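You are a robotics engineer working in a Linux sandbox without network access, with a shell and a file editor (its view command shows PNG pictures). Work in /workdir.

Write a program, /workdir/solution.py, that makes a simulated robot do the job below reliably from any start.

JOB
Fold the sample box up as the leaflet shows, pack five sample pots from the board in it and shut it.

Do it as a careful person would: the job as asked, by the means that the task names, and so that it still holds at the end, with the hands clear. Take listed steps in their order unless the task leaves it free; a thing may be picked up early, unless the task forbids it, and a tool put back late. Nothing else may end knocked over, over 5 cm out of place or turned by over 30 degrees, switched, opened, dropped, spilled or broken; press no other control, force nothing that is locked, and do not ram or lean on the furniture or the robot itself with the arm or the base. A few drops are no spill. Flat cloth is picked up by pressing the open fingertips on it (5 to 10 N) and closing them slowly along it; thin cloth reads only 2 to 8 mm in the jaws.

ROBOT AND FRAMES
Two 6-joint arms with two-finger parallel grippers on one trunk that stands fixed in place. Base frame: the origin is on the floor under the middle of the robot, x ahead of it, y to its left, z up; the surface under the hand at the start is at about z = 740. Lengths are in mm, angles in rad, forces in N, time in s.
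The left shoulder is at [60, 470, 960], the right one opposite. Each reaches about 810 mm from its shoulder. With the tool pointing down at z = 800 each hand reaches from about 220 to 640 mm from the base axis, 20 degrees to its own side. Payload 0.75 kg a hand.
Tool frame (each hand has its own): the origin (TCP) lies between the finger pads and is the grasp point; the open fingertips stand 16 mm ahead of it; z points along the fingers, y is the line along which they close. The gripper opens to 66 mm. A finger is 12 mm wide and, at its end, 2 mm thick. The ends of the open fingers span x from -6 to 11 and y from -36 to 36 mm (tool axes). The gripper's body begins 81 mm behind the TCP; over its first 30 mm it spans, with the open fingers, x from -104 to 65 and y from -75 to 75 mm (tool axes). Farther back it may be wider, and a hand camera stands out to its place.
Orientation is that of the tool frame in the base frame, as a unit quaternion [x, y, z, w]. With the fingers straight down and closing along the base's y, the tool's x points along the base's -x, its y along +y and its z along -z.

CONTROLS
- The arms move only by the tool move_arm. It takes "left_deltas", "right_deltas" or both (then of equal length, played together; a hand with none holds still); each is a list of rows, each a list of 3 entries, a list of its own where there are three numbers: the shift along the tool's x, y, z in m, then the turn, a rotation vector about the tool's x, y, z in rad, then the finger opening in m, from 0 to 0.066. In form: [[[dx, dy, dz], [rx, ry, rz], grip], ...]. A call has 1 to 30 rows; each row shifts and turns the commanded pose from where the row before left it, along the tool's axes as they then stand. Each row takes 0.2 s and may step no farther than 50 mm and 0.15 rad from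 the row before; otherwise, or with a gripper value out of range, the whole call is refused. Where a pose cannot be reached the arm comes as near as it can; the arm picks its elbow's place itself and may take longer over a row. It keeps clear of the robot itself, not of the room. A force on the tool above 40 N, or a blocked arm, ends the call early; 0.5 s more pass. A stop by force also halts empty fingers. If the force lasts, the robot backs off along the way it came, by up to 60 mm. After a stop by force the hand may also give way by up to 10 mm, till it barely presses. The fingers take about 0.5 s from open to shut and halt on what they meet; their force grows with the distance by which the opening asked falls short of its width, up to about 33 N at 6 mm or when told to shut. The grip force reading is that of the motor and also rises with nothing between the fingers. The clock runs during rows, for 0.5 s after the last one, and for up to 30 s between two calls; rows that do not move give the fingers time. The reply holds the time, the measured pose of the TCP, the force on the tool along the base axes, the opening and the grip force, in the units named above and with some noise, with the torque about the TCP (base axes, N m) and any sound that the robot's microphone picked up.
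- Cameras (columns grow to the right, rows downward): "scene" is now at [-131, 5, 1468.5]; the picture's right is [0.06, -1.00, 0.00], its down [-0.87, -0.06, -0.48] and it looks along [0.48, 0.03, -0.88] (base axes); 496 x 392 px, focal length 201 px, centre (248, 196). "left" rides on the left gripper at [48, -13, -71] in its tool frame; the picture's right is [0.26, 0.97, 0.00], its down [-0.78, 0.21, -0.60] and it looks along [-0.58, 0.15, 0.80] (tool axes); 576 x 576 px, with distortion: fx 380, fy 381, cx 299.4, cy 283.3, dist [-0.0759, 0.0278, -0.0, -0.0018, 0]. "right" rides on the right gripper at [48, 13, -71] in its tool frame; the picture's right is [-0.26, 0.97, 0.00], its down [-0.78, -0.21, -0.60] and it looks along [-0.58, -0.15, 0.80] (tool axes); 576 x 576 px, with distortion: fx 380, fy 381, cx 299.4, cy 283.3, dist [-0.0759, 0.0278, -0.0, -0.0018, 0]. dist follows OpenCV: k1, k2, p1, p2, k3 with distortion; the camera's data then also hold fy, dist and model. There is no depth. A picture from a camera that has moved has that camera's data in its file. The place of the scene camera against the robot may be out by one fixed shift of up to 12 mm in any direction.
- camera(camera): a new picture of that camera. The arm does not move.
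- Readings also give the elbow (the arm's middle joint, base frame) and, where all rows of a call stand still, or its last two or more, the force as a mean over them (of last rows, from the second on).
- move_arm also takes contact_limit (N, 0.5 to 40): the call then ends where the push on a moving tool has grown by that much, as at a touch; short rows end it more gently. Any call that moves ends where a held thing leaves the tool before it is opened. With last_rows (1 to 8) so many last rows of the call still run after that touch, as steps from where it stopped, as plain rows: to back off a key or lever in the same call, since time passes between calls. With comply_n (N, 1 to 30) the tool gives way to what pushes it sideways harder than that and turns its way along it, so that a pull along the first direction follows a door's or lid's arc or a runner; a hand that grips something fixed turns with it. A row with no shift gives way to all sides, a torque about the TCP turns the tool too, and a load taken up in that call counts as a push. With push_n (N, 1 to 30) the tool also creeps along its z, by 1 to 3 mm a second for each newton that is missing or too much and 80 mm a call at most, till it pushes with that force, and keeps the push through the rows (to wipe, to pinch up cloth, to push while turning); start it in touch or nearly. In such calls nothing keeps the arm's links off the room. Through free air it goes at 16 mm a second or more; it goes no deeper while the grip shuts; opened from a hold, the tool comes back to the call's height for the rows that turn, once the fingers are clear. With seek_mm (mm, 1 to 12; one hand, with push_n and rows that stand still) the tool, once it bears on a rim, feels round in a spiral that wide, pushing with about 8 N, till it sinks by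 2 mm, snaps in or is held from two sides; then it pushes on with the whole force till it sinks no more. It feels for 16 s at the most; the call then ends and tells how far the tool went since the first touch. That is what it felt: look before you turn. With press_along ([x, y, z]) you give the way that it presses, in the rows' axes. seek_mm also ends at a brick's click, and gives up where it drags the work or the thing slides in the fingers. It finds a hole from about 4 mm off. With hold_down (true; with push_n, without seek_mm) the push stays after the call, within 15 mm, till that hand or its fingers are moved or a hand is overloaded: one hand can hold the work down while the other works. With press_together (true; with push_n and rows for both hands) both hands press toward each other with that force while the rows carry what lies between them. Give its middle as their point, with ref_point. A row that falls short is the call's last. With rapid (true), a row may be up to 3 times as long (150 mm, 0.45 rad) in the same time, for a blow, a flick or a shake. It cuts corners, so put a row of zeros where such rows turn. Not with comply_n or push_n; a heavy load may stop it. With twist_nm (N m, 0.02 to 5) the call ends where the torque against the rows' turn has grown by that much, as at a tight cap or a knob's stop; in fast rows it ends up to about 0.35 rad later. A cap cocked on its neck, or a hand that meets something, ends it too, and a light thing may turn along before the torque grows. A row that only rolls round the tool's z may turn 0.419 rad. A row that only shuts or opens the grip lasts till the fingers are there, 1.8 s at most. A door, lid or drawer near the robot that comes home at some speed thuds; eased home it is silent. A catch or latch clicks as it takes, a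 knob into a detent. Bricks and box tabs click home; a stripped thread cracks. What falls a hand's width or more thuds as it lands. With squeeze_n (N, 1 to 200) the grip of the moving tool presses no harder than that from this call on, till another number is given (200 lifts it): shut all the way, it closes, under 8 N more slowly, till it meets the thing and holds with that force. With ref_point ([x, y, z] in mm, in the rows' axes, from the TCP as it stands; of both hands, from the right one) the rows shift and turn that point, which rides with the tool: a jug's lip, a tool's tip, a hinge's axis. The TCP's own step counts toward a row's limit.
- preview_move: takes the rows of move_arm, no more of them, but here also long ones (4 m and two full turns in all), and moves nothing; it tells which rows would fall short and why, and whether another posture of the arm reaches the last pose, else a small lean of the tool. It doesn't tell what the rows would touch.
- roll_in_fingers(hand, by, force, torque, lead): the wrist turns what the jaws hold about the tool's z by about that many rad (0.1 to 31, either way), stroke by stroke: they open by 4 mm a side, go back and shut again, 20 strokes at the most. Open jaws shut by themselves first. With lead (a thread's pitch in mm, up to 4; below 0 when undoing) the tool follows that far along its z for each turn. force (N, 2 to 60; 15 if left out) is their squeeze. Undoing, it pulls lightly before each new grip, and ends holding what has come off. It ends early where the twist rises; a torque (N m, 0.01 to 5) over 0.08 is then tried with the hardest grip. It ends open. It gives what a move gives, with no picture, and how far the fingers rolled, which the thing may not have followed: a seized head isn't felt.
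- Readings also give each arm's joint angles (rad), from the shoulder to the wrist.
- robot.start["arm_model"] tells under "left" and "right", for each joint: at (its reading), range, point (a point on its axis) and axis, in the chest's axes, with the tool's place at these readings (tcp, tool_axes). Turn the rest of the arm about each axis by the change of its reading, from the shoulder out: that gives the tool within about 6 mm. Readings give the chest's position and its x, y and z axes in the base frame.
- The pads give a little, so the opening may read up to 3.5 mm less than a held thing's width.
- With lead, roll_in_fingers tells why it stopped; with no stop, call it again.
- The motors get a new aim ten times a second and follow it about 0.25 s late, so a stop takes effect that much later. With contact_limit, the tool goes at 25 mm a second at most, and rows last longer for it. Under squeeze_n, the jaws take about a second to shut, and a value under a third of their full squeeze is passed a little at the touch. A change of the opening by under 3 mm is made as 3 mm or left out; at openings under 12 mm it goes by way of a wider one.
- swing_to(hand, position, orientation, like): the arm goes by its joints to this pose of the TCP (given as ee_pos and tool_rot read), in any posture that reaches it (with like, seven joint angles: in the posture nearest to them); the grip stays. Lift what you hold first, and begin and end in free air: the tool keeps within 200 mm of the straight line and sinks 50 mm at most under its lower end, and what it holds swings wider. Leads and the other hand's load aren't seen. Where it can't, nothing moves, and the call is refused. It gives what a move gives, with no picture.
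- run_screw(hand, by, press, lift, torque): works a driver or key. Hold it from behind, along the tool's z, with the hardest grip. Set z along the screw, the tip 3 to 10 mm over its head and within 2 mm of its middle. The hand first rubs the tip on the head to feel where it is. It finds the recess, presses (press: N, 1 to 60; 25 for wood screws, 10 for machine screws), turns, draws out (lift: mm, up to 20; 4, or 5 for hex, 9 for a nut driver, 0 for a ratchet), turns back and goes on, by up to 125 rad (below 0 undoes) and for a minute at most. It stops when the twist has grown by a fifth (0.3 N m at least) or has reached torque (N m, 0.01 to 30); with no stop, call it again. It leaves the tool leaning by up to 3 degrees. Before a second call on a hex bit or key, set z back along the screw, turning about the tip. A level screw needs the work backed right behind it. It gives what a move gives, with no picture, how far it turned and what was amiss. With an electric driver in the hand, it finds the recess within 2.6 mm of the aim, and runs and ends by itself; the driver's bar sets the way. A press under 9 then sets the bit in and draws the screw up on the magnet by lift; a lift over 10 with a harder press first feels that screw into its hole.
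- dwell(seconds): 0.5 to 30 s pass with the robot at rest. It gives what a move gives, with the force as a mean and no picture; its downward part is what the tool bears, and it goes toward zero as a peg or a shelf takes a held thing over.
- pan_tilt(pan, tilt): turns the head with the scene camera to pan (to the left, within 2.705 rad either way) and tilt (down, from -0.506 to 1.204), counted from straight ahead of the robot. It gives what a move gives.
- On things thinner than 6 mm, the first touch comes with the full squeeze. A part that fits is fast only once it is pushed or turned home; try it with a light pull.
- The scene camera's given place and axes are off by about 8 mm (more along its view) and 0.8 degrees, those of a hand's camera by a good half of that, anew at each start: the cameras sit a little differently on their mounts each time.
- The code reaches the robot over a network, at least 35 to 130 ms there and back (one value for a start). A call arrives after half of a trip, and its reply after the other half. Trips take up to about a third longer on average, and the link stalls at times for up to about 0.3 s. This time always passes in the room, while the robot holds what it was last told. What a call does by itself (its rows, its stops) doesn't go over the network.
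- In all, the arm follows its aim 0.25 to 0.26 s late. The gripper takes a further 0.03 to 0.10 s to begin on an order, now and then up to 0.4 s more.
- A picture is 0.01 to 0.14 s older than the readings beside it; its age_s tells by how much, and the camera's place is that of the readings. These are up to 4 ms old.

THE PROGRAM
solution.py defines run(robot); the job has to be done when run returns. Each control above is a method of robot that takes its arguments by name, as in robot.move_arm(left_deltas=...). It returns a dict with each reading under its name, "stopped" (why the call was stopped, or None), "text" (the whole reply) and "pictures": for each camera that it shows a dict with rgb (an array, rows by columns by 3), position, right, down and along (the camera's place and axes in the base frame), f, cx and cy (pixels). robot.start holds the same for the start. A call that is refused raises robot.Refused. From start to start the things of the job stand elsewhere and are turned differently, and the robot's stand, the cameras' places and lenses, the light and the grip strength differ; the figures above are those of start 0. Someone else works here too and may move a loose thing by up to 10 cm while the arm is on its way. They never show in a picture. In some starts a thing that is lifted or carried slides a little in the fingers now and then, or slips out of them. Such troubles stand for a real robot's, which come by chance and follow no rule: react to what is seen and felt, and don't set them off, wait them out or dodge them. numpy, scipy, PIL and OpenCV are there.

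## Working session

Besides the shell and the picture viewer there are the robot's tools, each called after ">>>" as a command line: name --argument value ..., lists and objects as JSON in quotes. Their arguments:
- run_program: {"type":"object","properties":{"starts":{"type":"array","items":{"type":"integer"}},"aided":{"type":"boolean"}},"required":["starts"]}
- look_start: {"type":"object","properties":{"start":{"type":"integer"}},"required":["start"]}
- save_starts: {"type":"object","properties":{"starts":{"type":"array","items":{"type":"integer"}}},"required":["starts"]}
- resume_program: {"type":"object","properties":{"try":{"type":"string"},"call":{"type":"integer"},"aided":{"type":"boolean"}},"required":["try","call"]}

Start 0 reads:
time: 0.0
left_ee_pos: [279.8, 70.8, 1068.0]
left_tool_rot: [0.003, 1.0, 0.007, -0.004]
left_ft_force: [0.2, 0.0, 0.9]
left_torque: [-0.04, 0.0, 0.03]
left_finger_gap: 66.0
left_grip_force: 0.2
left_joint angles: [1.066, 0.367, 0.0, 1.042, 0.0, 1.751, 1.061]
left_elbow: [138.9, 326.9, 1219.0]
right_ee_pos: [348.6, -229.8, 1070.7]
right_tool_rot: [-0.001, 1.0, -0.004, -0.006]
right_ft_force: [0.0, 0.0, 0.4]
right_torque: [0.05, -0.03, 0.03]
right_finger_gap: 66.0
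right_grip_force: 0.1
right_joint angles: [0.693, 0.066, 0.0, 1.456, 0.002, 1.637, 0.691]
right_elbow: [120.9, -419.1, 1254.9]
chest position: [-0.0, -0.0, 960.0]
chest axes: [[1.0, -0.0002, 0.0], [0.0002, 1.0, 0.0], [0.0, 0.0, 1.0]]
head pan, tilt: [0.065, 1.068]
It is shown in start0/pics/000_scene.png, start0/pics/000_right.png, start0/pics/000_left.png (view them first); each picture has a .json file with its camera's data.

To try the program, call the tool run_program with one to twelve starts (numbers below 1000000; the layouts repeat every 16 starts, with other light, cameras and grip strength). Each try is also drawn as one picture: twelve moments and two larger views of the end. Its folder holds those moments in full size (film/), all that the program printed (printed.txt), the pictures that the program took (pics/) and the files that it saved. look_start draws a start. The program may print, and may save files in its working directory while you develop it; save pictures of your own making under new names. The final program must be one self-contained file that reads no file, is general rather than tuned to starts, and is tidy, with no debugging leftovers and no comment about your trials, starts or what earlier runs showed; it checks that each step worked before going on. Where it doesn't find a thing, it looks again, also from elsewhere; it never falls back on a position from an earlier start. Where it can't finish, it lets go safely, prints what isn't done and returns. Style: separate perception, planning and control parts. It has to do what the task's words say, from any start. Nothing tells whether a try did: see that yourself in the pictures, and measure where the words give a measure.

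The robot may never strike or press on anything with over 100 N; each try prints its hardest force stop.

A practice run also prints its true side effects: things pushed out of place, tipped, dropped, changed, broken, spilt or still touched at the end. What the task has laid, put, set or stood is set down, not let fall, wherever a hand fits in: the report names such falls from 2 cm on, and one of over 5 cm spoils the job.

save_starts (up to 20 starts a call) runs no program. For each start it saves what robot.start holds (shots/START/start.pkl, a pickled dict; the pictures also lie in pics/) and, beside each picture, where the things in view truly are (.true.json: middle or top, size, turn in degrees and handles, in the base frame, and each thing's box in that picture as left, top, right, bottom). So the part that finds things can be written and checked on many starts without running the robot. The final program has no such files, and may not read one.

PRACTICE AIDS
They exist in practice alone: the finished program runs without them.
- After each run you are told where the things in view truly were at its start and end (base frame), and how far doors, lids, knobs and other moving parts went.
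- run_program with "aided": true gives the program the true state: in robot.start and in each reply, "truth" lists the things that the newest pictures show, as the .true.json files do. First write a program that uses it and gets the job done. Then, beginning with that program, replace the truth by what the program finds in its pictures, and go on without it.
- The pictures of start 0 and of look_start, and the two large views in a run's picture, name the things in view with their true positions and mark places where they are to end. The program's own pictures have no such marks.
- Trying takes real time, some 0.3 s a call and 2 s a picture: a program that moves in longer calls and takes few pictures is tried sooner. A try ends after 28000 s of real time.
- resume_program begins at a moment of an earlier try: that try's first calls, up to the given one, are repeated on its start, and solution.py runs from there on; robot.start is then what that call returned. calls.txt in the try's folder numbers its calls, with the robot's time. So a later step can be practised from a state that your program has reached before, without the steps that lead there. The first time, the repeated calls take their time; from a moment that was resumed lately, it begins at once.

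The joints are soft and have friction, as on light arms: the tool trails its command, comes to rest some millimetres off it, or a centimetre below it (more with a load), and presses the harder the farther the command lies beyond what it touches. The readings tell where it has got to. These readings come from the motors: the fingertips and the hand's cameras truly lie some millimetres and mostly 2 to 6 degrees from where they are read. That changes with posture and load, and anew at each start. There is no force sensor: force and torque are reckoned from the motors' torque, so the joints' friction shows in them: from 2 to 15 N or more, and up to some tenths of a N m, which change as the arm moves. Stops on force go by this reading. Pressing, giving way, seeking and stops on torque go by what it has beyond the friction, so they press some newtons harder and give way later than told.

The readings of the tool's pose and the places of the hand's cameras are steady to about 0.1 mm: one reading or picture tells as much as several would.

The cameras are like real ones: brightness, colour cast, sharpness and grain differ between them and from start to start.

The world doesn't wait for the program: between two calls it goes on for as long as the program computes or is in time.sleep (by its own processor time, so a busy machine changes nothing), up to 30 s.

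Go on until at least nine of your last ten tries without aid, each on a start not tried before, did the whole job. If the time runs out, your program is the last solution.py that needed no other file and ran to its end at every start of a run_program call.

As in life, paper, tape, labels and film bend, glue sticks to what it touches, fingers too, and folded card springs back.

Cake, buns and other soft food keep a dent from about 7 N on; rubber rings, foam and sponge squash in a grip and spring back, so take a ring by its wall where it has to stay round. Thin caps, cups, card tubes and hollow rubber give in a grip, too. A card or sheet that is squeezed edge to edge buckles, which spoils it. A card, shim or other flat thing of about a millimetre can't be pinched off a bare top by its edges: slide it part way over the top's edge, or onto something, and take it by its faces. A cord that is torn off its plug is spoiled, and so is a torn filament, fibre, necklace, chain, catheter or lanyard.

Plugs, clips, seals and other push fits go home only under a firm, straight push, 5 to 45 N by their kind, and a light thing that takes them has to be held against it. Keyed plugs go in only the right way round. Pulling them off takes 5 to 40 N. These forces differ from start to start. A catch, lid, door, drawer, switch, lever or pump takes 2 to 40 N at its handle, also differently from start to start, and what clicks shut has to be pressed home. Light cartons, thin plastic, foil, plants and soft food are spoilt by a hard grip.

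```bash
cd /workdir; ls -laR . | head -50; cat start0/pics/*.json; nproc; free -g; python3 -V
```

```text
.:
total 16
drwxr-xr-x  4 agent agent 4096 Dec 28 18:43 .
drwxr-xr-x 22 root  root  4096 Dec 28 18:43 ..
drwxr-xr-x  2 agent agent 4096 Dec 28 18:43 pics
drwxr-xr-x  3 agent agent 4096 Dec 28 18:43 start0

./pics:
total 8
drwxr-xr-x 2 agent agent 4096 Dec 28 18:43 .
drwxr-xr-x 4 agent agent 4096 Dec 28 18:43 ..

./start0:
total 12
drwxr-xr-x 3 agent agent 4096 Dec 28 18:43 .
drwxr-xr-x 4 agent agent 4096 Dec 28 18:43 ..
drwxr-xr-x 2 agent agent 4096 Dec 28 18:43 pics

./start0/pics:
total 1044
drwxr-xr-x 2 agent agent   4096 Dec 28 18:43 .
drwxr-xr-x 3 agent agent   4096 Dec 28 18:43 ..
-rw-r--r-- 1 agent agent    271 Jan  1  1970 000_left.json
-rw-r--r-- 1 agent agent 381206 Jan  1  1970 000_left.png
-rw-r--r-- 1 agent agent    274 Jan  1  1970 000_right.json
-rw-r--r-- 1 agent agent 360843 Jan  1  1970 000_right.png
-rw-r--r-- 1 agent agent    195 Jan  1  1970 000_scene.json
-rw-r--r-- 1 agent agent 298631 Jan  1  1970 000_scene.png
{"position": [232.5, 57.4, 1138.8], "right": [-0.2503, 0.9681, 0.0152], "down": [0.7815, 0.1927, 0.5934], "along": [0.5715, 0.1604, -0.8047], "f": 380.0, "cx": 299.4, "cy": 283.3, "fy": 381.0, "dist": [-0.0759, 0.0278, -0.0, -0.0018, 0], "model": "radial", "age_s": 0.05}{"position": [302.1, -215.6, 1142.9], "right": [0.2553, 0.9668, -0.0123], "down": [0.783, -0.1993, 0.5892], "along": [0.5672, -0.1601, -0.8079], "f": 380.0, "cx": 299.4, "cy": 283.3, "fy": 381.0, "dist": [-0.0759, 0.0278, -0.0, -0.0018, 0], "model": "radial", "age_s": 0.04}{"position": [-131.0, 5.0, 1468.5], "right": [0.0646, -0.9979, 0.0], "down": [-0.8745, -0.0566, -0.4818], "along": [0.4808, 0.0311, -0.8763], "f": 201.0, "cx": 248.0, "cy": 196.0, "age_s": 0.045}2
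               total        used        free      shared  buff/cache   available
Mem:               3           0           3           0           0           3
Swap:              0           0           0
Python 3.13.15
```

View /workdir/start0/pics/000_scene.png

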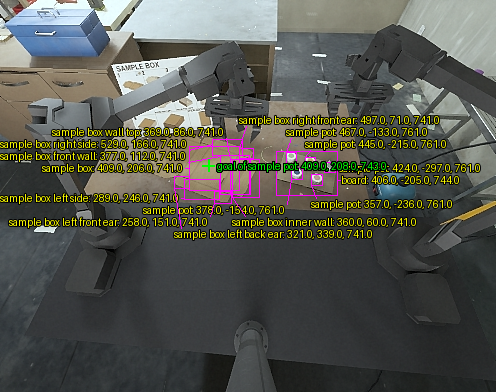

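View /workdir/start0/pics/000_right.png

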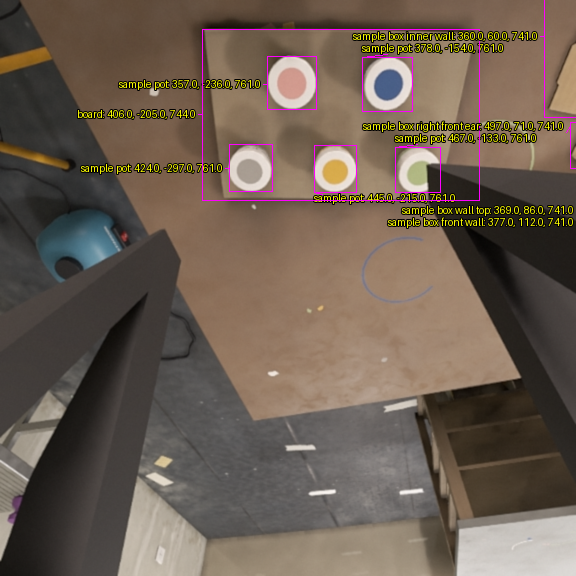

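View /workdir/start0/pics/000_left.png

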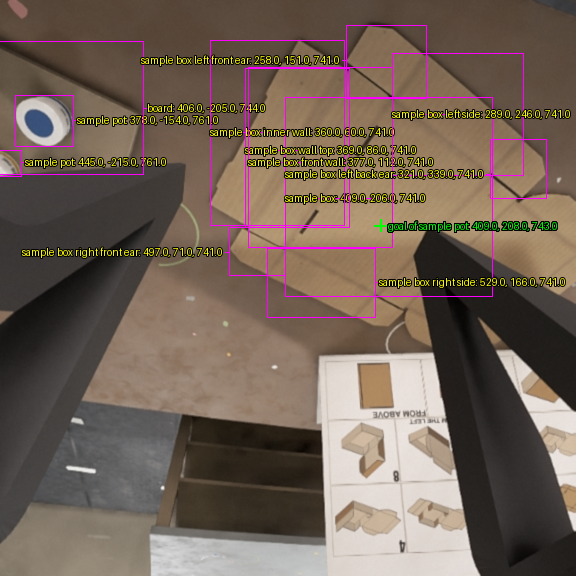

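>>> save_starts --starts '[0,1,2,3,4,5,6,7,8,9,10,11,12,13,14,15]'

```text
shots/0: start.pkl, pics/000_scene.true.json, pics/000_right.true.json, pics/000_left.true.json
shots/1: start.pkl, pics/000_scene.true.json, pics/000_right.true.json, pics/000_left.true.json
shots/2: start.pkl, pics/000_scene.true.json, pics/000_right.true.json, pics/000_left.true.json
shots/3: start.pkl, pics/000_scene.true.json, pics/000_right.true.json, pics/000_left.true.json
shots/4: start.pkl, pics/000_scene.true.json, pics/000_right.true.json, pics/000_left.true.json
shots/5: start.pkl, pics/000_scene.true.json, pics/000_right.true.json, pics/000_left.true.json
shots/6: start.pkl, pics/000_scene.true.json, pics/000_right.true.json, pics/000_left.true.json
shots/7: start.pkl, pics/000_scene.true.json, pics/000_right.true.json, pics/000_left.true.json
shots/8: start.pkl, pics/000_scene.true.json, pics/000_right.true.json, pics/000_left.true.json
shots/9: start.pkl, pics/000_scene.true.json, pics/000_right.true.json, pics/000_left.true.json
shots/10: start.pkl, pics/000_scene.true.json, pics/000_right.true.json, pics/000_left.true.json
shots/11: start.pkl, pics/000_scene.true.json, pics/000_right.true.json, pics/000_left.true.json
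shots/12: start.pkl, pics/000_scene.true.json, pics/000_right.true.json, pics/000_left.true.json
shots/13: start.pkl, pics/000_scene.true.json, pics/000_right.true.json, pics/000_left.true.json
shots/14: start.pkl, pics/000_scene.true.json, pics/000_right.true.json, pics/000_left.true.json
shots/15: start.pkl, pics/000_scene.true.json, pics/000_right.true.json, pics/000_left.true.json
```

```bash
cd /workdir; ls -R shots/0; cat shots/0/pics/*.true.json; python3 -c "
import pickle,pprint,numpy as np
d=pickle.load(open('shots/0/start.pkl','rb'))
def sh(d,ind=0):
    for k,v in d.items():
        if isinstance(v,dict):
            print(' '*ind+k+':'); sh(v,ind+2)
        elif isinstance(v,np.ndarray): print(' '*ind+k,v.shape)
        else: print(' '*ind+k,repr(v))
sh(d)
"; pip list 2>/dev/null
```

```text
shots/0:
pics
start.pkl

shots/0/pics:
000_left.json
000_left.png
000_left.true.json
000_right.json
000_right.png
000_right.true.json
000_scene.json
000_scene.png
000_scene.true.json
{"time_s": 0.0, "things": [{"name": "sample box", "centre": [409.0, 206.0, 741.0], "size": [203.0, 148.0, 3.0], "yaw": -19.0, "tilt": 0, "foot_top_z": [740.0, 743.0], "box": [285, 97, 492, 296]}, {"name": "sample pot", "centre": [424.0, -297.0, 761.0], "size": [42.0, 42.0, 25.0], "yaw": -157.0, "tilt": 0, "foot_top_z": [749.0, 774.0]}, {"name": "sample box inside", "top": [409.0, 208.0, 743.0], "size": [176.0, 111.0], "yaw": -19.0}, {"name": "sample pot", "centre": [445.0, -215.0, 761.0], "size": [42.0, 42.0, 25.0], "yaw": 169.0, "tilt": 0, "foot_top_z": [749.0, 774.0], "box": [-4, 150, 21, 176]}, {"name": "sample pot", "centre": [357.0, -236.0, 761.0], "size": [42.0, 42.0, 25.0], "yaw": -174.0, "tilt": 0, "foot_top_z": [749.0, 774.0]}, {"name": "sample pot", "centre": [467.0, -133.0, 761.0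], "size": [42.0, 42.0, 25.0], "yaw": 135.0, "tilt": 0, "foot_top_z": [749.0, 774.0]}, {"name": "sample pot", "centre": [378.0, -154.0, 761.0], "size": [42.0, 42.0, 25.0], "yaw": 152.0, "tilt": 0, "foot_top_z": [749.0, 774.0], "box": [15, 95, 73, 146]}, {"name": "board", "centre": [406.0, -205.0, 744.0], "size": [160.0, 240.0, 9.0], "yaw": 165.0, "tilt": 0, "foot_top_z": [740.0, 749.0], "box": [-4, 41, 143, 174]}, {"name": "sample box inner wall", "centre": [360.0, 60.0, 741.0], "handles": [[355.0, 45.0, 741.0]], "moves": "turns", "axis": [-0.95, 0.32, 0.0], "pivot": [368.0, 83.0, 741.0], "now": -0.0, "shut_open": [90.0, 0.0], "box": [210, 40, 344, 225]}, {"name": "sample box left front ear", "centre": [258.0, 151.0, 741.0], "handles": [[260.0, 127.0, 741.0]], "moves": "turns", "axis": [-0.95, 0.32, 0.0], "pivot": [266.0, 179.0, 741.0], "now": -0.0, "shut_open": [90.0, 0.0], "box": [346, 25, 426, 98]}, {"name": "sample box wall top", "centre": [369.0, 86.0, 741.0], "moves": "turns", "axis": [-0.95, 0.32, 0.0], "pivot": [370.0, 89.0, 741.0], "now": -0.0, "shut_open": [90.0, 0.0], "box": [245, 68, 349, 227]}, {"name": "sample box front wall", "centre": [377.0, 112.0, 741.0], "moves": "turns", "axis": [-0.95, 0.32, 0.0], "pivot": [385.0, 136.0, 741.0], "now": -0.0, "shut_open": [90.0, 0.0], "box": [248, 67, 392, 247]}, {"name": "sample box left side", "centre": [289.0, 246.0, 741.0], "moves": "turns", "axis": [0.32, 0.95, 0.0], "pivot": [313.0, 238.0, 741.0], "now": 0.0, "shut_open": [90.0, 0.0], "box": [392, 53, 523, 175]}, {"name": "sample box right front ear", "centre": [497.0, 71.0, 741.0], "handles": [[485.0, 51.0, 741.0]], "moves": "turns", "axis": [-0.95, 0.32, 0.0], "pivot": [507.0, 99.0, 741.0], "now": -0.0, "shut_open": [90.0, 0.0], "box": [229, 227, 285, 275]}, {"name":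 "sample box right side", "centre": [529.0, 166.0, 741.0], "moves": "turns", "axis": [-0.32, -0.95, 0.0], "pivot": [505.0, 174.0, 741.0], "now": 0.0, "shut_open": [90.0, 0.0], "box": [267, 248, 375, 317]}, {"name": "sample box left back ear", "centre": [321.0, 339.0, 741.0], "handles": [[337.0, 356.0, 741.0]], "moves": "turns", "axis": [0.95, -0.32, 0.0], "pivot": [311.0, 313.0, 741.0], "now": 0.0, "shut_open": [90.0, 0.0], "box": [490, 139, 546, 198]}]}{"time_s": 0.0, "things": [{"name": "sample box", "centre": [409.0, 206.0, 741.0], "size": [203.0, 148.0, 3.0], "yaw": -19.0, "tilt": 0, "foot_top_z": [740.0, 743.0]}, {"name": "sample pot", "centre": [424.0, -297.0, 761.0], "size": [42.0, 42.0, 25.0], "yaw": -157.0, "tilt": 0, "foot_top_z": [749.0, 774.0], "box": [229, 144, 272, 191]}, {"name": "sample box inside", "top": [409.0, 208.0, 743.0], "size": [176.0, 111.0], "yaw": -19.0}, {"name": "sample pot", "centre": [445.0, -215.0, 761.0], "size": [42.0, 42.0, 25.0], "yaw": 169.0, "tilt": 0, "foot_top_z": [749.0, 774.0], "box": [314, 145, 356, 192]}, {"name": "sample pot", "centre": [357.0, -236.0, 761.0], "size": [42.0, 42.0, 25.0], "yaw": -174.0, "tilt": 0, "foot_top_z": [749.0, 774.0], "box": [267, 56, 316, 109]}, {"name": "sample pot", "centre": [467.0, -133.0, 761.0], "size": [42.0, 42.0, 25.0], "yaw": 135.0, "tilt": 0, "foot_top_z": [749.0, 774.0], "box": [395, 147, 440, 192]}, {"name": "sample pot", "centre": [378.0, -154.0, 761.0], "size": [42.0, 42.0, 25.0], "yaw": 152.0, "tilt": 0, "foot_top_z": [749.0, 774.0], "box": [362, 57, 412, 111]}, {"name": "board", "centre": [406.0, -205.0, 744.0], "size": [160.0, 240.0, 9.0], "yaw": 165.0, "tilt": 0, "foot_top_z": [740.0, 749.0], "box": [202, 29, 479, 200]}, {"name": "sample box inner wall", "centre": [360.0, 60.0, 741.0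], "handles": [[355.0, 45.0, 741.0]], "moves": "turns", "axis": [-0.95, 0.32, 0.0], "pivot": [368.0, 83.0, 741.0], "now": -0.0, "shut_open": [90.0, 0.0], "box": [544, -8, 599, 117]}, {"name": "sample box left front ear", "centre": [258.0, 151.0, 741.0], "handles": [[260.0, 127.0, 741.0]], "moves": "turns", "axis": [-0.95, 0.32, 0.0], "pivot": [266.0, 179.0, 741.0], "now": -0.0, "shut_open": [90.0, 0.0]}, {"name": "sample box wall top", "centre": [369.0, 86.0, 741.0], "moves": "turns", "axis": [-0.95, 0.32, 0.0], "pivot": [370.0, 89.0, 741.0], "now": -0.0, "shut_open": [90.0, 0.0], "box": [591, 101, 599, 118]}, {"name": "sample box front wall", "centre": [377.0, 112.0, 741.0], "moves": "turns", "axis": [-0.95, 0.32, 0.0], "pivot": [385.0, 136.0, 741.0], "now": -0.0, "shut_open": [90.0, 0.0], "box": [592, 114, 599, 123]}, {"name": "sample box left side", "centre": [289.0, 246.0, 741.0], "moves": "turns", "axis": [0.32, 0.95, 0.0], "pivot": [313.0, 238.0, 741.0], "now": 0.0, "shut_open": [90.0, 0.0]}, {"name": "sample box right front ear", "centre": [497.0, 71.0, 741.0], "handles": [[485.0, 51.0, 741.0]], "moves": "turns", "axis": [-0.95, 0.32, 0.0], "pivot": [507.0, 99.0, 741.0], "now": -0.0, "shut_open": [90.0, 0.0], "box": [570, 122, 600, 168]}, {"name": "sample box right side", "centre": [529.0, 166.0, 741.0], "moves": "turns", "axis": [-0.32, -0.95, 0.0], "pivot": [505.0, 174.0, 741.0], "now": 0.0, "shut_open": [90.0, 0.0]}, {"name": "sample box left back ear", "centre": [321.0, 339.0, 741.0], "handles": [[337.0, 356.0, 741.0]], "moves": "turns", "axis": [0.95, -0.32, 0.0], "pivot": [311.0, 313.0, 741.0], "now": 0.0, "shut_open": [90.0, 0.0]}]}{"time_s": 0.0, "things": [{"name": "sample box", "centre": [409.0, 206.0, 741.0], "size": [203.0, 148.0, 3.0], "yaw": -19.0, "tilt":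 0, "foot_top_z": [740.0, 743.0], "box": [189, 146, 239, 190]}, {"name": "sample pot", "centre": [424.0, -297.0, 761.0], "size": [42.0, 42.0, 25.0], "yaw": -157.0, "tilt": 0, "foot_top_z": [749.0, 774.0], "box": [324, 162, 335, 172]}, {"name": "sample box inside", "top": [409.0, 208.0, 743.0], "size": [176.0, 111.0], "yaw": -19.0}, {"name": "sample pot", "centre": [445.0, -215.0, 761.0], "size": [42.0, 42.0, 25.0], "yaw": 169.0, "tilt": 0, "foot_top_z": [749.0, 774.0], "box": [305, 157, 315, 167]}, {"name": "sample pot", "centre": [357.0, -236.0, 761.0], "size": [42.0, 42.0, 25.0], "yaw": -174.0, "tilt": 0, "foot_top_z": [749.0, 774.0], "box": [311, 174, 322, 185]}, {"name": "sample pot", "centre": [467.0, -133.0, 761.0], "size": [42.0, 42.0, 25.0], "yaw": 135.0, "tilt": 0, "foot_top_z": [749.0, 774.0], "box": [286, 152, 296, 163]}, {"name": "sample pot", "centre": [378.0, -154.0, 761.0], "size": [42.0, 42.0, 25.0], "yaw": 152.0, "tilt": 0, "foot_top_z": [749.0, 774.0], "box": [291, 168, 302, 179]}, {"name": "board", "centre": [406.0, -205.0, 744.0], "size": [160.0, 240.0, 9.0], "yaw": 165.0, "tilt": 0, "foot_top_z": [740.0, 749.0], "box": [276, 151, 337, 195]}, {"name": "sample box inner wall", "centre": [360.0, 60.0, 741.0], "handles": [[355.0, 45.0, 741.0]], "moves": "turns", "axis": [-0.95, 0.32, 0.0], "pivot": [368.0, 83.0, 741.0], "now": -0.0, "shut_open": [90.0, 0.0], "box": [232, 159, 259, 197]}, {"name": "sample box left front ear", "centre": [258.0, 151.0, 741.0], "handles": [[260.0, 127.0, 741.0]], "moves": "turns", "axis": [-0.95, 0.32, 0.0], "pivot": [266.0, 179.0, 741.0], "now": -0.0, "shut_open": [90.0, 0.0], "box": [214, 191, 231, 203]}, {"name": "sample box wall top", "centre": [369.0, 86.0, 741.0], "moves": "turns", "axis": [-0.95, 0.32, 0.0], "pivot":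 [370.0, 89.0, 741.0], "now": -0.0, "shut_open": [90.0, 0.0], "box": [230, 159, 250, 194]}, {"name": "sample box front wall", "centre": [377.0, 112.0, 741.0], "moves": "turns", "axis": [-0.95, 0.32, 0.0], "pivot": [385.0, 136.0, 741.0], "now": -0.0, "shut_open": [90.0, 0.0], "box": [220, 155, 249, 194]}, {"name": "sample box left side", "centre": [289.0, 246.0, 741.0], "moves": "turns", "axis": [0.32, 0.95, 0.0], "pivot": [313.0, 238.0, 741.0], "now": 0.0, "shut_open": [90.0, 0.0], "box": [184, 179, 219, 199]}, {"name": "sample box right front ear", "centre": [497.0, 71.0, 741.0], "handles": [[485.0, 51.0, 741.0]], "moves": "turns", "axis": [-0.95, 0.32, 0.0], "pivot": [507.0, 99.0, 741.0], "now": -0.0, "shut_open": [90.0, 0.0], "box": [239, 148, 253, 158]}, {"name": "sample box right side", "centre": [529.0, 166.0, 741.0], "moves": "turns", "axis": [-0.32, -0.95, 0.0], "pivot": [505.0, 174.0, 741.0], "now": 0.0, "shut_open": [90.0, 0.0], "box": [212, 139, 242, 155]}, {"name": "sample box left back ear", "centre": [321.0, 339.0, 741.0], "handles": [[337.0, 356.0, 741.0]], "moves": "turns", "axis": [0.95, -0.32, 0.0], "pivot": [311.0, 313.0, 741.0], "now": 0.0, "shut_open": [90.0, 0.0], "box": [174, 176, 189, 188]}]}stopped None
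text 'time: 0.0\nleft_ee_pos: [279.8, 70.8, 1068.0]\nleft_tool_rot: [0.003, 1.0, 0.007, -0.004]\nleft_ft_force: [0.2, 0.0, 0.9]\nleft_torque: [-0.04, 0.0, 0.03]\nleft_finger_gap: 66.0\nleft_grip_force: 0.2\nleft_joint angles: [1.066, 0.367, 0.0, 1.042, 0.0, 1.751, 1.061]\nleft_elbow: [138.9, 326.9, 1219.0]\nright_ee_pos: [348.6, -229.8, 1070.7]\nright_tool_rot: [-0.001, 1.0, -0.004, -0.006]\nright_ft_force: [0.0, 0.0, 0.4]\nright_torque: [0.05, -0.03, 0.03]\nright_finger_gap: 66.0\nright_grip_force: 0.1\nright_joint angles: [0.693, 0.066, 0.0, 1.456, 0.002, 1.637, 0.691]\nright_elbow: [120.9, -419.1, 1254.9]\nchest position: [-0.0, -0.0, 960.0]\nchest axes: [[1.0, -0.0002, 0.0], [0.0002, 1.0, 0.0], [0.0, 0.0, 1.0]]\nhead pan, tilt: [0.065, 1.068]'
time 0.0
left_ee_pos [279.8, 70.8, 1068.0]
left_tool_rot [0.003, 1.0, 0.007, -0.004]
left_ft_force [0.2, 0.0, 0.9]
left_torque [-0.04, 0.0, 0.03]
left_finger_gap 66.0
left_grip_force 0.2
left_joint angles [1.066, 0.367, 0.0, 1.042, 0.0, 1.751, 1.061]
left_elbow [138.9, 326.9, 1219.0]
right_ee_pos [348.6, -229.8, 1070.7]
right_tool_rot [-0.001, 1.0, -0.004, -0.006]
right_ft_force [0.0, 0.0, 0.4]
right_torque [0.05, -0.03, 0.03]
right_finger_gap 66.0
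right_grip_force 0.1
right_joint angles [0.693, 0.066, 0.0, 1.456, 0.002, 1.637, 0.691]
right_elbow [120.9, -419.1, 1254.9]
chest position [-0.0, -0.0, 960.0]
chest axes [[1.0, -0.0002, 0.0], [0.0002, 1.0, 0.0], [0.0, 0.0, 1.0]]
head pan, tilt [0.065, 1.068]
pictures:
  scene:
    position (3,)
    right (3,)
    down (3,)
    along (3,)
    f 201.0
    cx 248.0
    cy 196.0
    age_s 0.045
    rgb (392, 496, 3)
  right:
    position (3,)
    right (3,)
    down (3,)
    along (3,)
    f 380.0
    cx 299.4
    cy 283.3
    fy 381.0
    dist (5,)
    model 'radial'
    age_s 0.04
    rgb (576, 576, 3)
  left:
    position (3,)
    right (3,)
    down (3,)
    along (3,)
    f 380.0
    cx 299.4
    cy 283.3
    fy 381.0
    dist (5,)
    model 'radial'
    age_s 0.05
    rgb (576, 576, 3)
arm_model:
  left:
    at [1.06692, 0.36582, 0.00017, 1.04109, 0.00087, 1.75109, 1.06151]
    range [[-3.05433, 3.05433], [-1.81514, 1.22173], [0.0, 0.0], [0.03491, 3.10669], [-3.05433, 3.05433], [-1.8326, 2.19911], [-3.05433, 3.05433]]
    point [[60.0, 470.0, -48.0], [60.0, 470.0, 0.0], [60.0, 470.0, 0.0], [138.7, 327.3, 258.8], [233.9, 154.5, 291.4], [281.6, 68.1, 307.7], [280.7, 69.6, 203.0]]
    axis [[0.0, 0.0, -1.0], [0.8757, 0.4828, 0.0], [0.0, 0.0, 0.0], [0.8757, 0.4828, 0.0], [-0.4763, 0.864, -0.163], [0.8758, 0.4827, -0.0008], [0.0087, -0.0141, 0.9999]]
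    slides [False, False, False, False, False, False, False]
    tcp [279.9, 70.9, 108.0]
    tool_axes [[-1.0, 0.0048, 0.008], [0.0049, 0.9999, 0.0141], [-0.0079, 0.0141, -0.9999]]
  right:
    at [0.69377, 0.06597, 0.0, 1.45508, 0.00122, 1.63642, 0.69098]
    range [[-3.05433, 3.05433], [-1.81514, 1.22173], [0.0, 0.0], [0.03491, 3.10669], [-3.05433, 3.05433], [-1.8326, 2.19911], [-3.05433, 3.05433]]
    point [[60.0, -470.0, -48.1], [60.0, -470.0, 0.0], [60.0, -470.0, 0.0], [120.9, -419.4, 295.4], [274.5, -291.6, 305.4], [351.3, -227.8, 310.4], [349.9, -228.8, 205.6]]
    axis [[0.0, 0.0, 1.0], [-0.6394, 0.7689, 0.0], [0.0, 0.0, 0.0], [-0.6394, 0.7689, 0.0], [0.7679, 0.6386, 0.0498], [-0.6394, 0.7688, 0.0012], [-0.0129, -0.0093, -0.9999]]
    slides [False, False, False, False, False, False, False]
    tcp [348.8, -229.6, 110.6]
    tool_axes [[-0.9999, -0.0019, 0.0122], [-0.002, 1.0, -0.0092], [-0.0121, -0.0092, -0.9999]]
```

```bash
cd /workdir; mkdir -p tmp; python3 -c "
import pickle,numpy as np,cv2
ims=[]
for s in range(16):
    d=pickle.load(open(f'shots/{s}/start.pkl','rb'))
    ims.append(d['pictures']['scene']['rgb'])
for k in range(2):
    g=np.vstack([np.hstack(ims[k*8+i*4:k*8+i*4+4]) for i in range(2)])
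    cv2.imwrite(f'tmp/scenes{k}.png',g[...,::-1])
d=pickle.load(open(f'shots/0/start.pkl','rb'))
cv2.imwrite('tmp/s0.png',cv2.resize(d['pictures']['scene']['rgb'][...,::-1],None,fx=3,fy=3,interpolation=cv2.INTER_CUBIC))
cv2.imwrite('tmp/l0.png',cv2.resize(d['pictures']['left']['rgb'][::-1,::-1,::-1],None,fx=2,fy=2,interpolation=cv2.INTER_CUBIC))
"; python3 -c "
import json
for s in range(16):
    d=json.load(open(f'/workdir/shots/{s}/pics/000_scene.true.json'))
    T={t['name']:t for t in d['things']}
    print(s,T['sample box']['centre'],T['sample box']['size'],T['sample box']['yaw'],T['sample box inside']['size'],T['board']['centre'],T['board']['size'],T['board']['yaw'],sum(t['name']=='sample pot' for t in d['things']),T['sample pot']['size'])
"; python3 -c "import mujoco" ; python3 -c "import cv2,scipy,numpy;print(cv2.__version__,scipy.__version__,numpy.__version__)"; python3 -c "import matplotlib"
```

```text
0 [409.0, 206.0, 741.0] [203.0, 148.0, 3.0] -19.0 [176.0, 111.0] [406.0, -205.0, 744.0] [160.0, 240.0, 9.0] 165.0 5 [42.0, 42.0, 25.0]
1 [315.0, 136.0, 741.0] [203.0, 148.0, 3.0] -98.0 [176.0, 111.0] [330.0, -199.0, 744.0] [160.0, 240.0, 9.0] 145.0 5 [42.0, 42.0, 25.0]
4.12.0 1.16.1 2.3.5Traceback (most recent call last):
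  File "<string>", line 6, in <module>
    print(s,T['sample box']['centre'],T['sample box']['size'],T['sample box']['yaw'],T['sample box inside']['size'],T['board']['centre'],T['board']['size'],T['board']['yaw'],sum(t['name']=='sample pot' for t in d['things']),T['sample pot']['size'])
                                                                                                                    ~^^^^^^^^^
KeyError: 'board'
Traceback (most recent call last):
  File "<string>", line 1, in <module>
    import matplotlib
ModuleNotFoundError: No module named 'matplotlib'
```

View /workdir/tmp/s0.png

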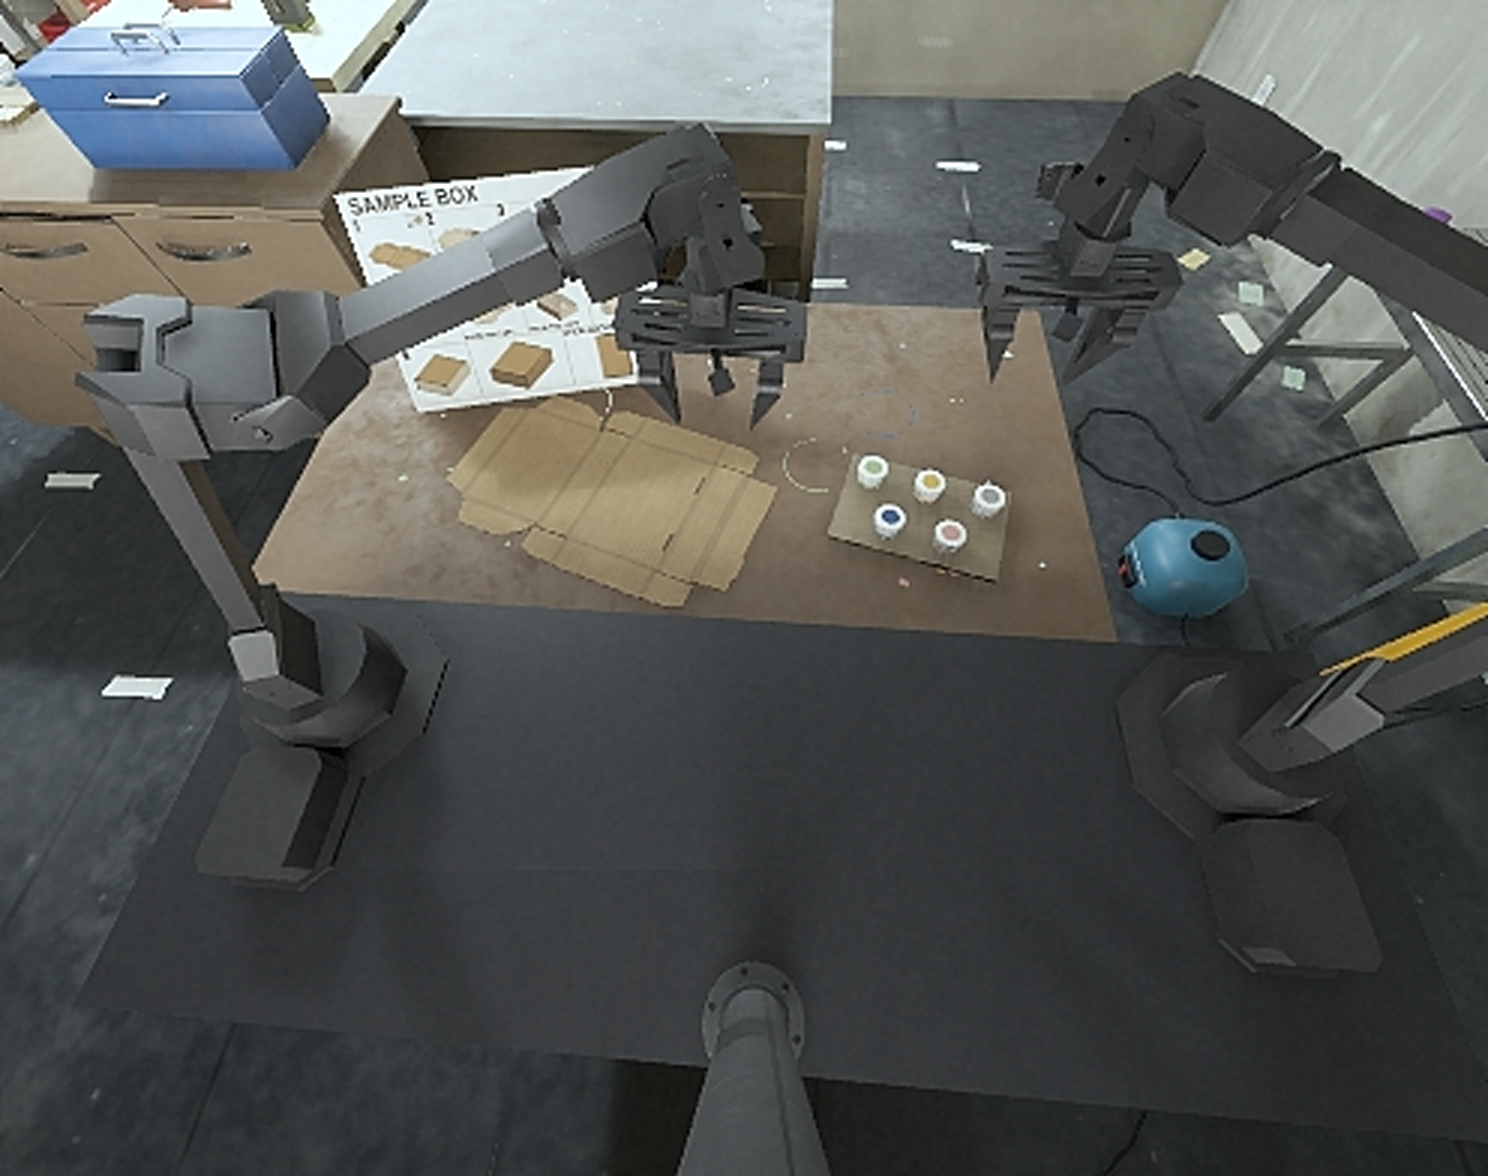

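View /workdir/tmp/l0.png

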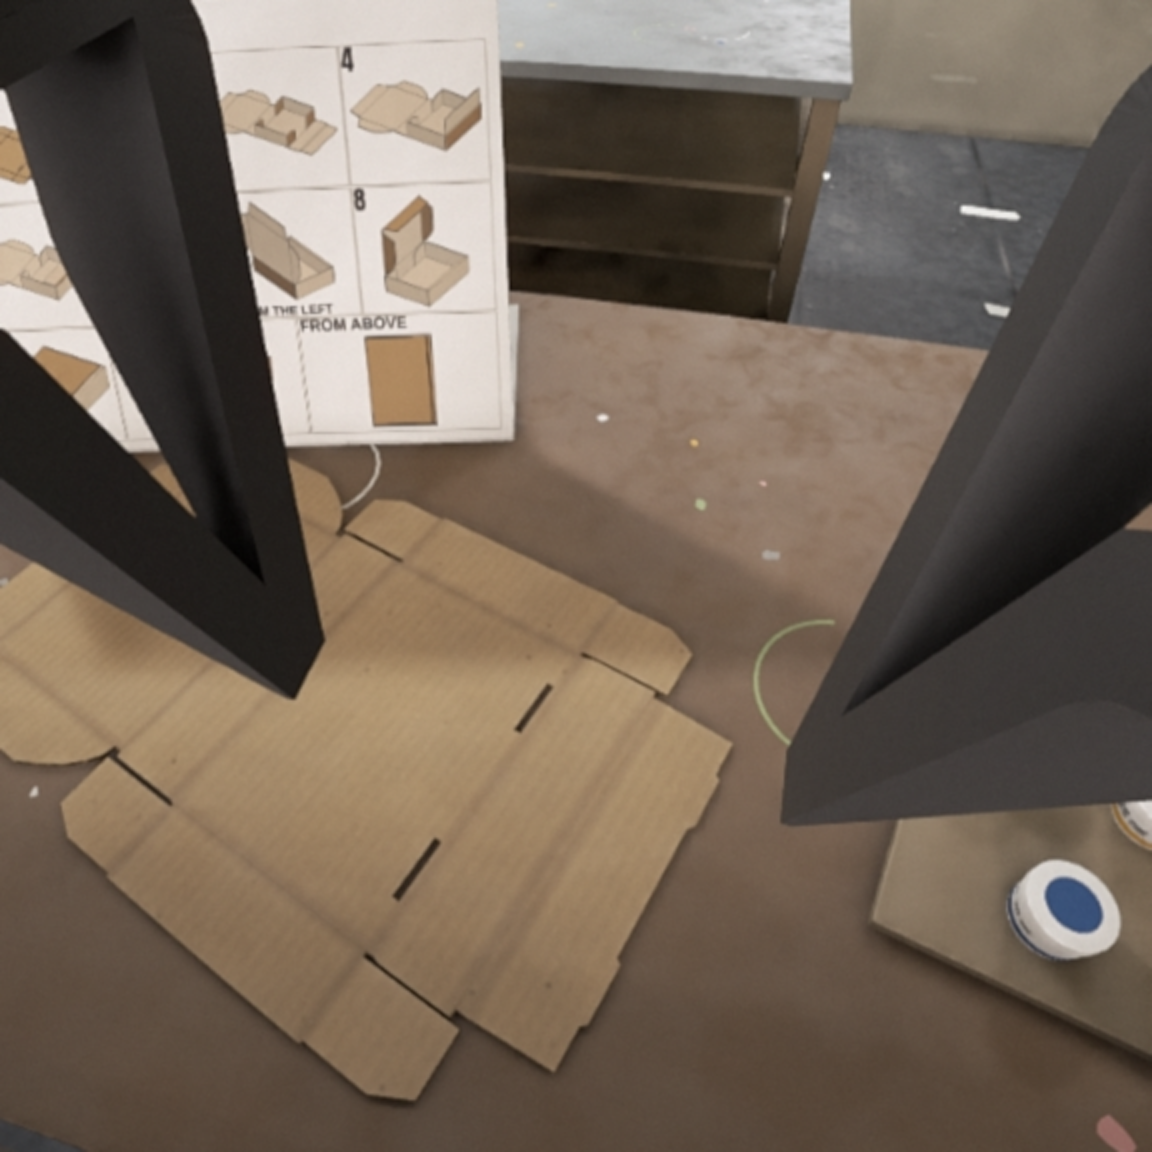

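View /workdir/tmp/scenes0.png

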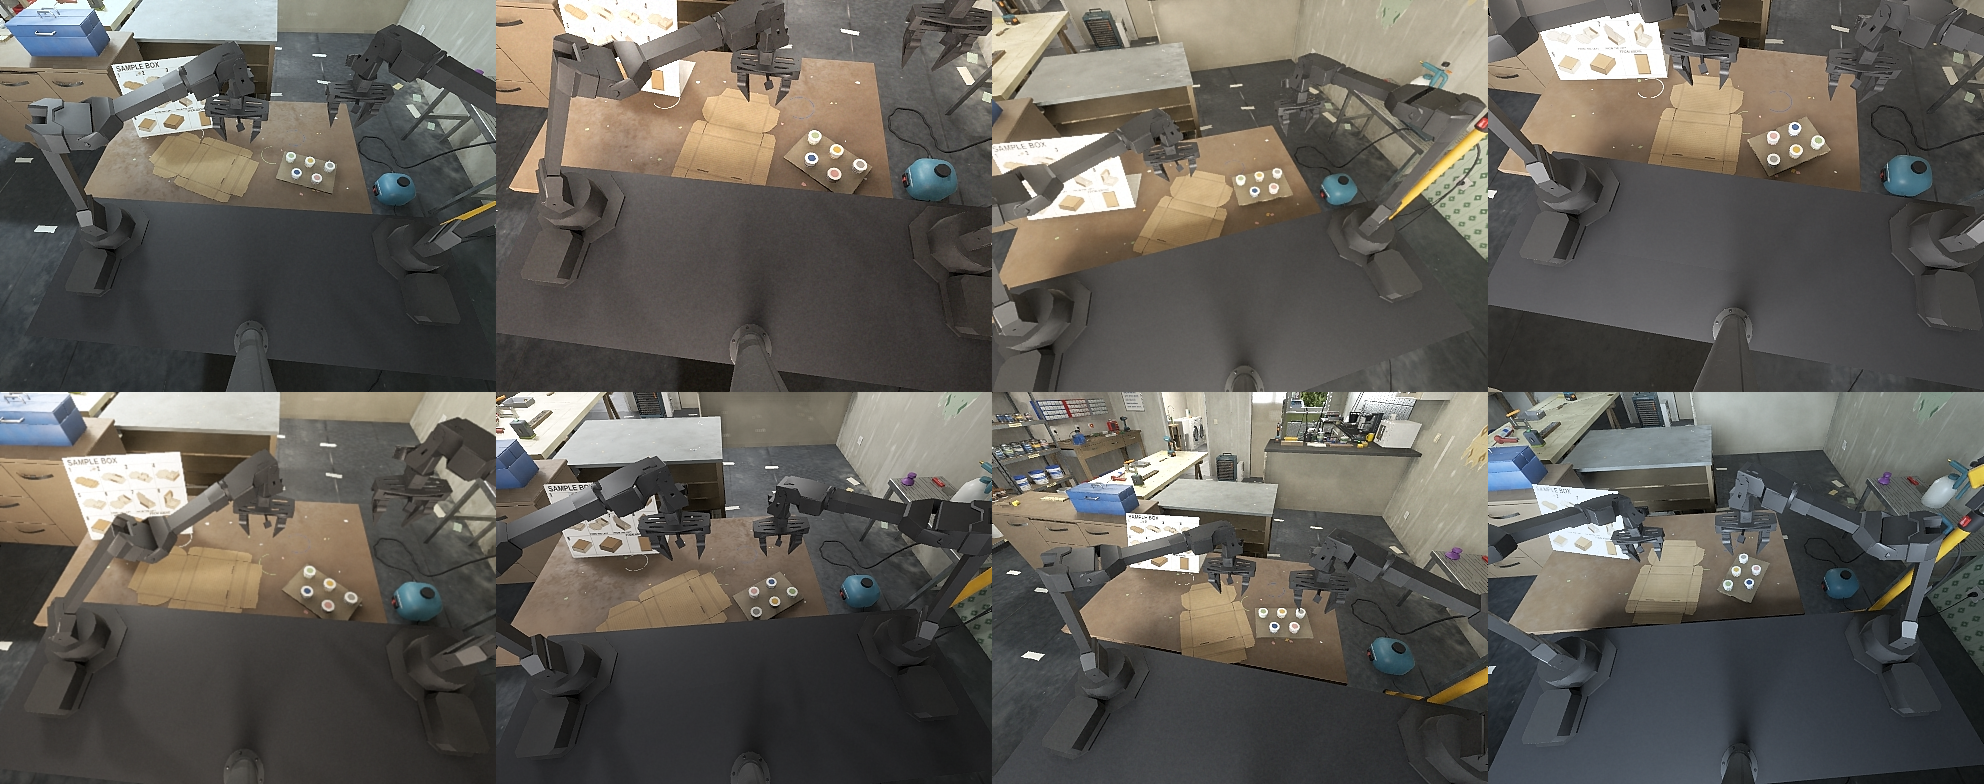

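View /workdir/tmp/scenes1.png

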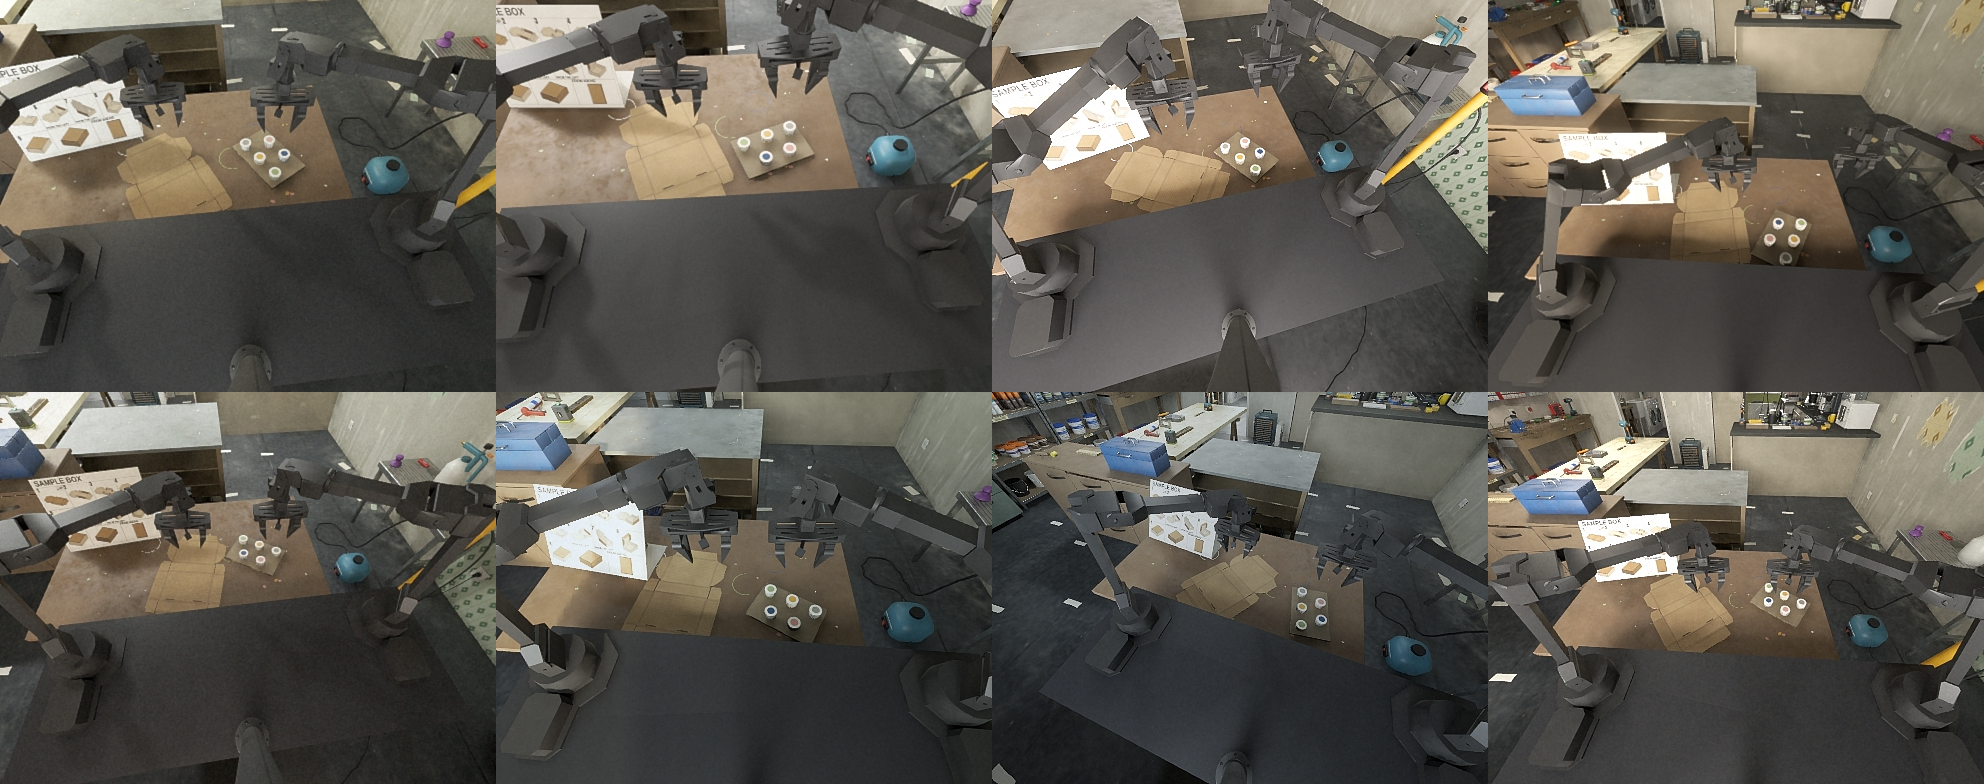

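```bash
cd /workdir; cat > solution.py <<'EOF'
import numpy as np, pickle
from scipy.spatial.transform import Rotation as Rot

def R_down(yaw=0.0, pitch=0.0):
    base = np.array([[-1,0,0],[0,1,0],[0,0,-1.]])
    return Rot.from_euler('z',yaw,degrees=True).as_matrix()@Rot.from_euler('y',-pitch,degrees=True).as_matrix()@base

def run(robot):
    st = robot.start
    cmd = {h:(np.array(st[h+'_ee_pos']),Rot.from_quat(st[h+'_tool_rot']).as_matrix()) for h in ('left','right')}
    log=[]
    def go(h,p,R,g=0.066):
        p=np.array(p,float)
        p0,R0=cmd[h]
        rv=Rot.from_matrix(R0.T@R).as_rotvec()
        n=int(max(1,np.ceil(np.linalg.norm(p-p0)/30),np.ceil(np.linalg.norm(rv)/0.12)))
        rows=[];Rc=R0
        for i in range(n):
            rows.append([list(Rc.T@(p-p0)/n/1000),list(rv/n),g])
            Rc=Rc@Rot.from_rotvec(rv/n).as_matrix()
        r=robot.move_arm(**{h+'_deltas':rows})
        cmd[h]=(p,R)
        Rm=Rot.from_quat(r[h+'_tool_rot']).as_matrix()
        print(h,'cmd',p,'meas',r[h+'_ee_pos'],'rot err',np.degrees(Rot.from_matrix(Rm@R.T).as_rotvec()).round(2),r['stopped'],list(r.get('pictures',{})))
        return r
    r=go('left',[400,300,1000],R_down(0,20))
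    print(r['text']); print(r.keys())
    log.append(robot.camera(camera='left'))
    r=go('left',[480,380,950],R_down(0,35))
    log.append(robot.camera(camera='left'))
    r=go('left',[400,230,1050],R_down(15,-35))
    log.append(robot.camera(camera='left'))
    r=go('left',[400,230,950],R_down(15,-35),0)
    log.append(robot.camera(camera='left'))
    r=go('left',[400,230,900],R_down(0,0),0)
    log.append(robot.camera(camera='left'))
    r=robot.camera(camera='scene'); print(r['text']); print(r.keys())
    print(r.get('truth'))
    r=robot.dwell(seconds=1);print(r['text'])
    r=robot.preview_move(left_deltas=[[[0,0,0.1],[0,0,0],0],[[-0.5,0,0.0],[0,0,0],0]]);print(r)
    r=robot.pan_tilt(pan=0.3,tilt=0.9);print(r['text'],list(r.get('pictures',{})))
    pickle.dump(log,open('log.pkl','wb'))
EOF
```

```text
(no output)
```

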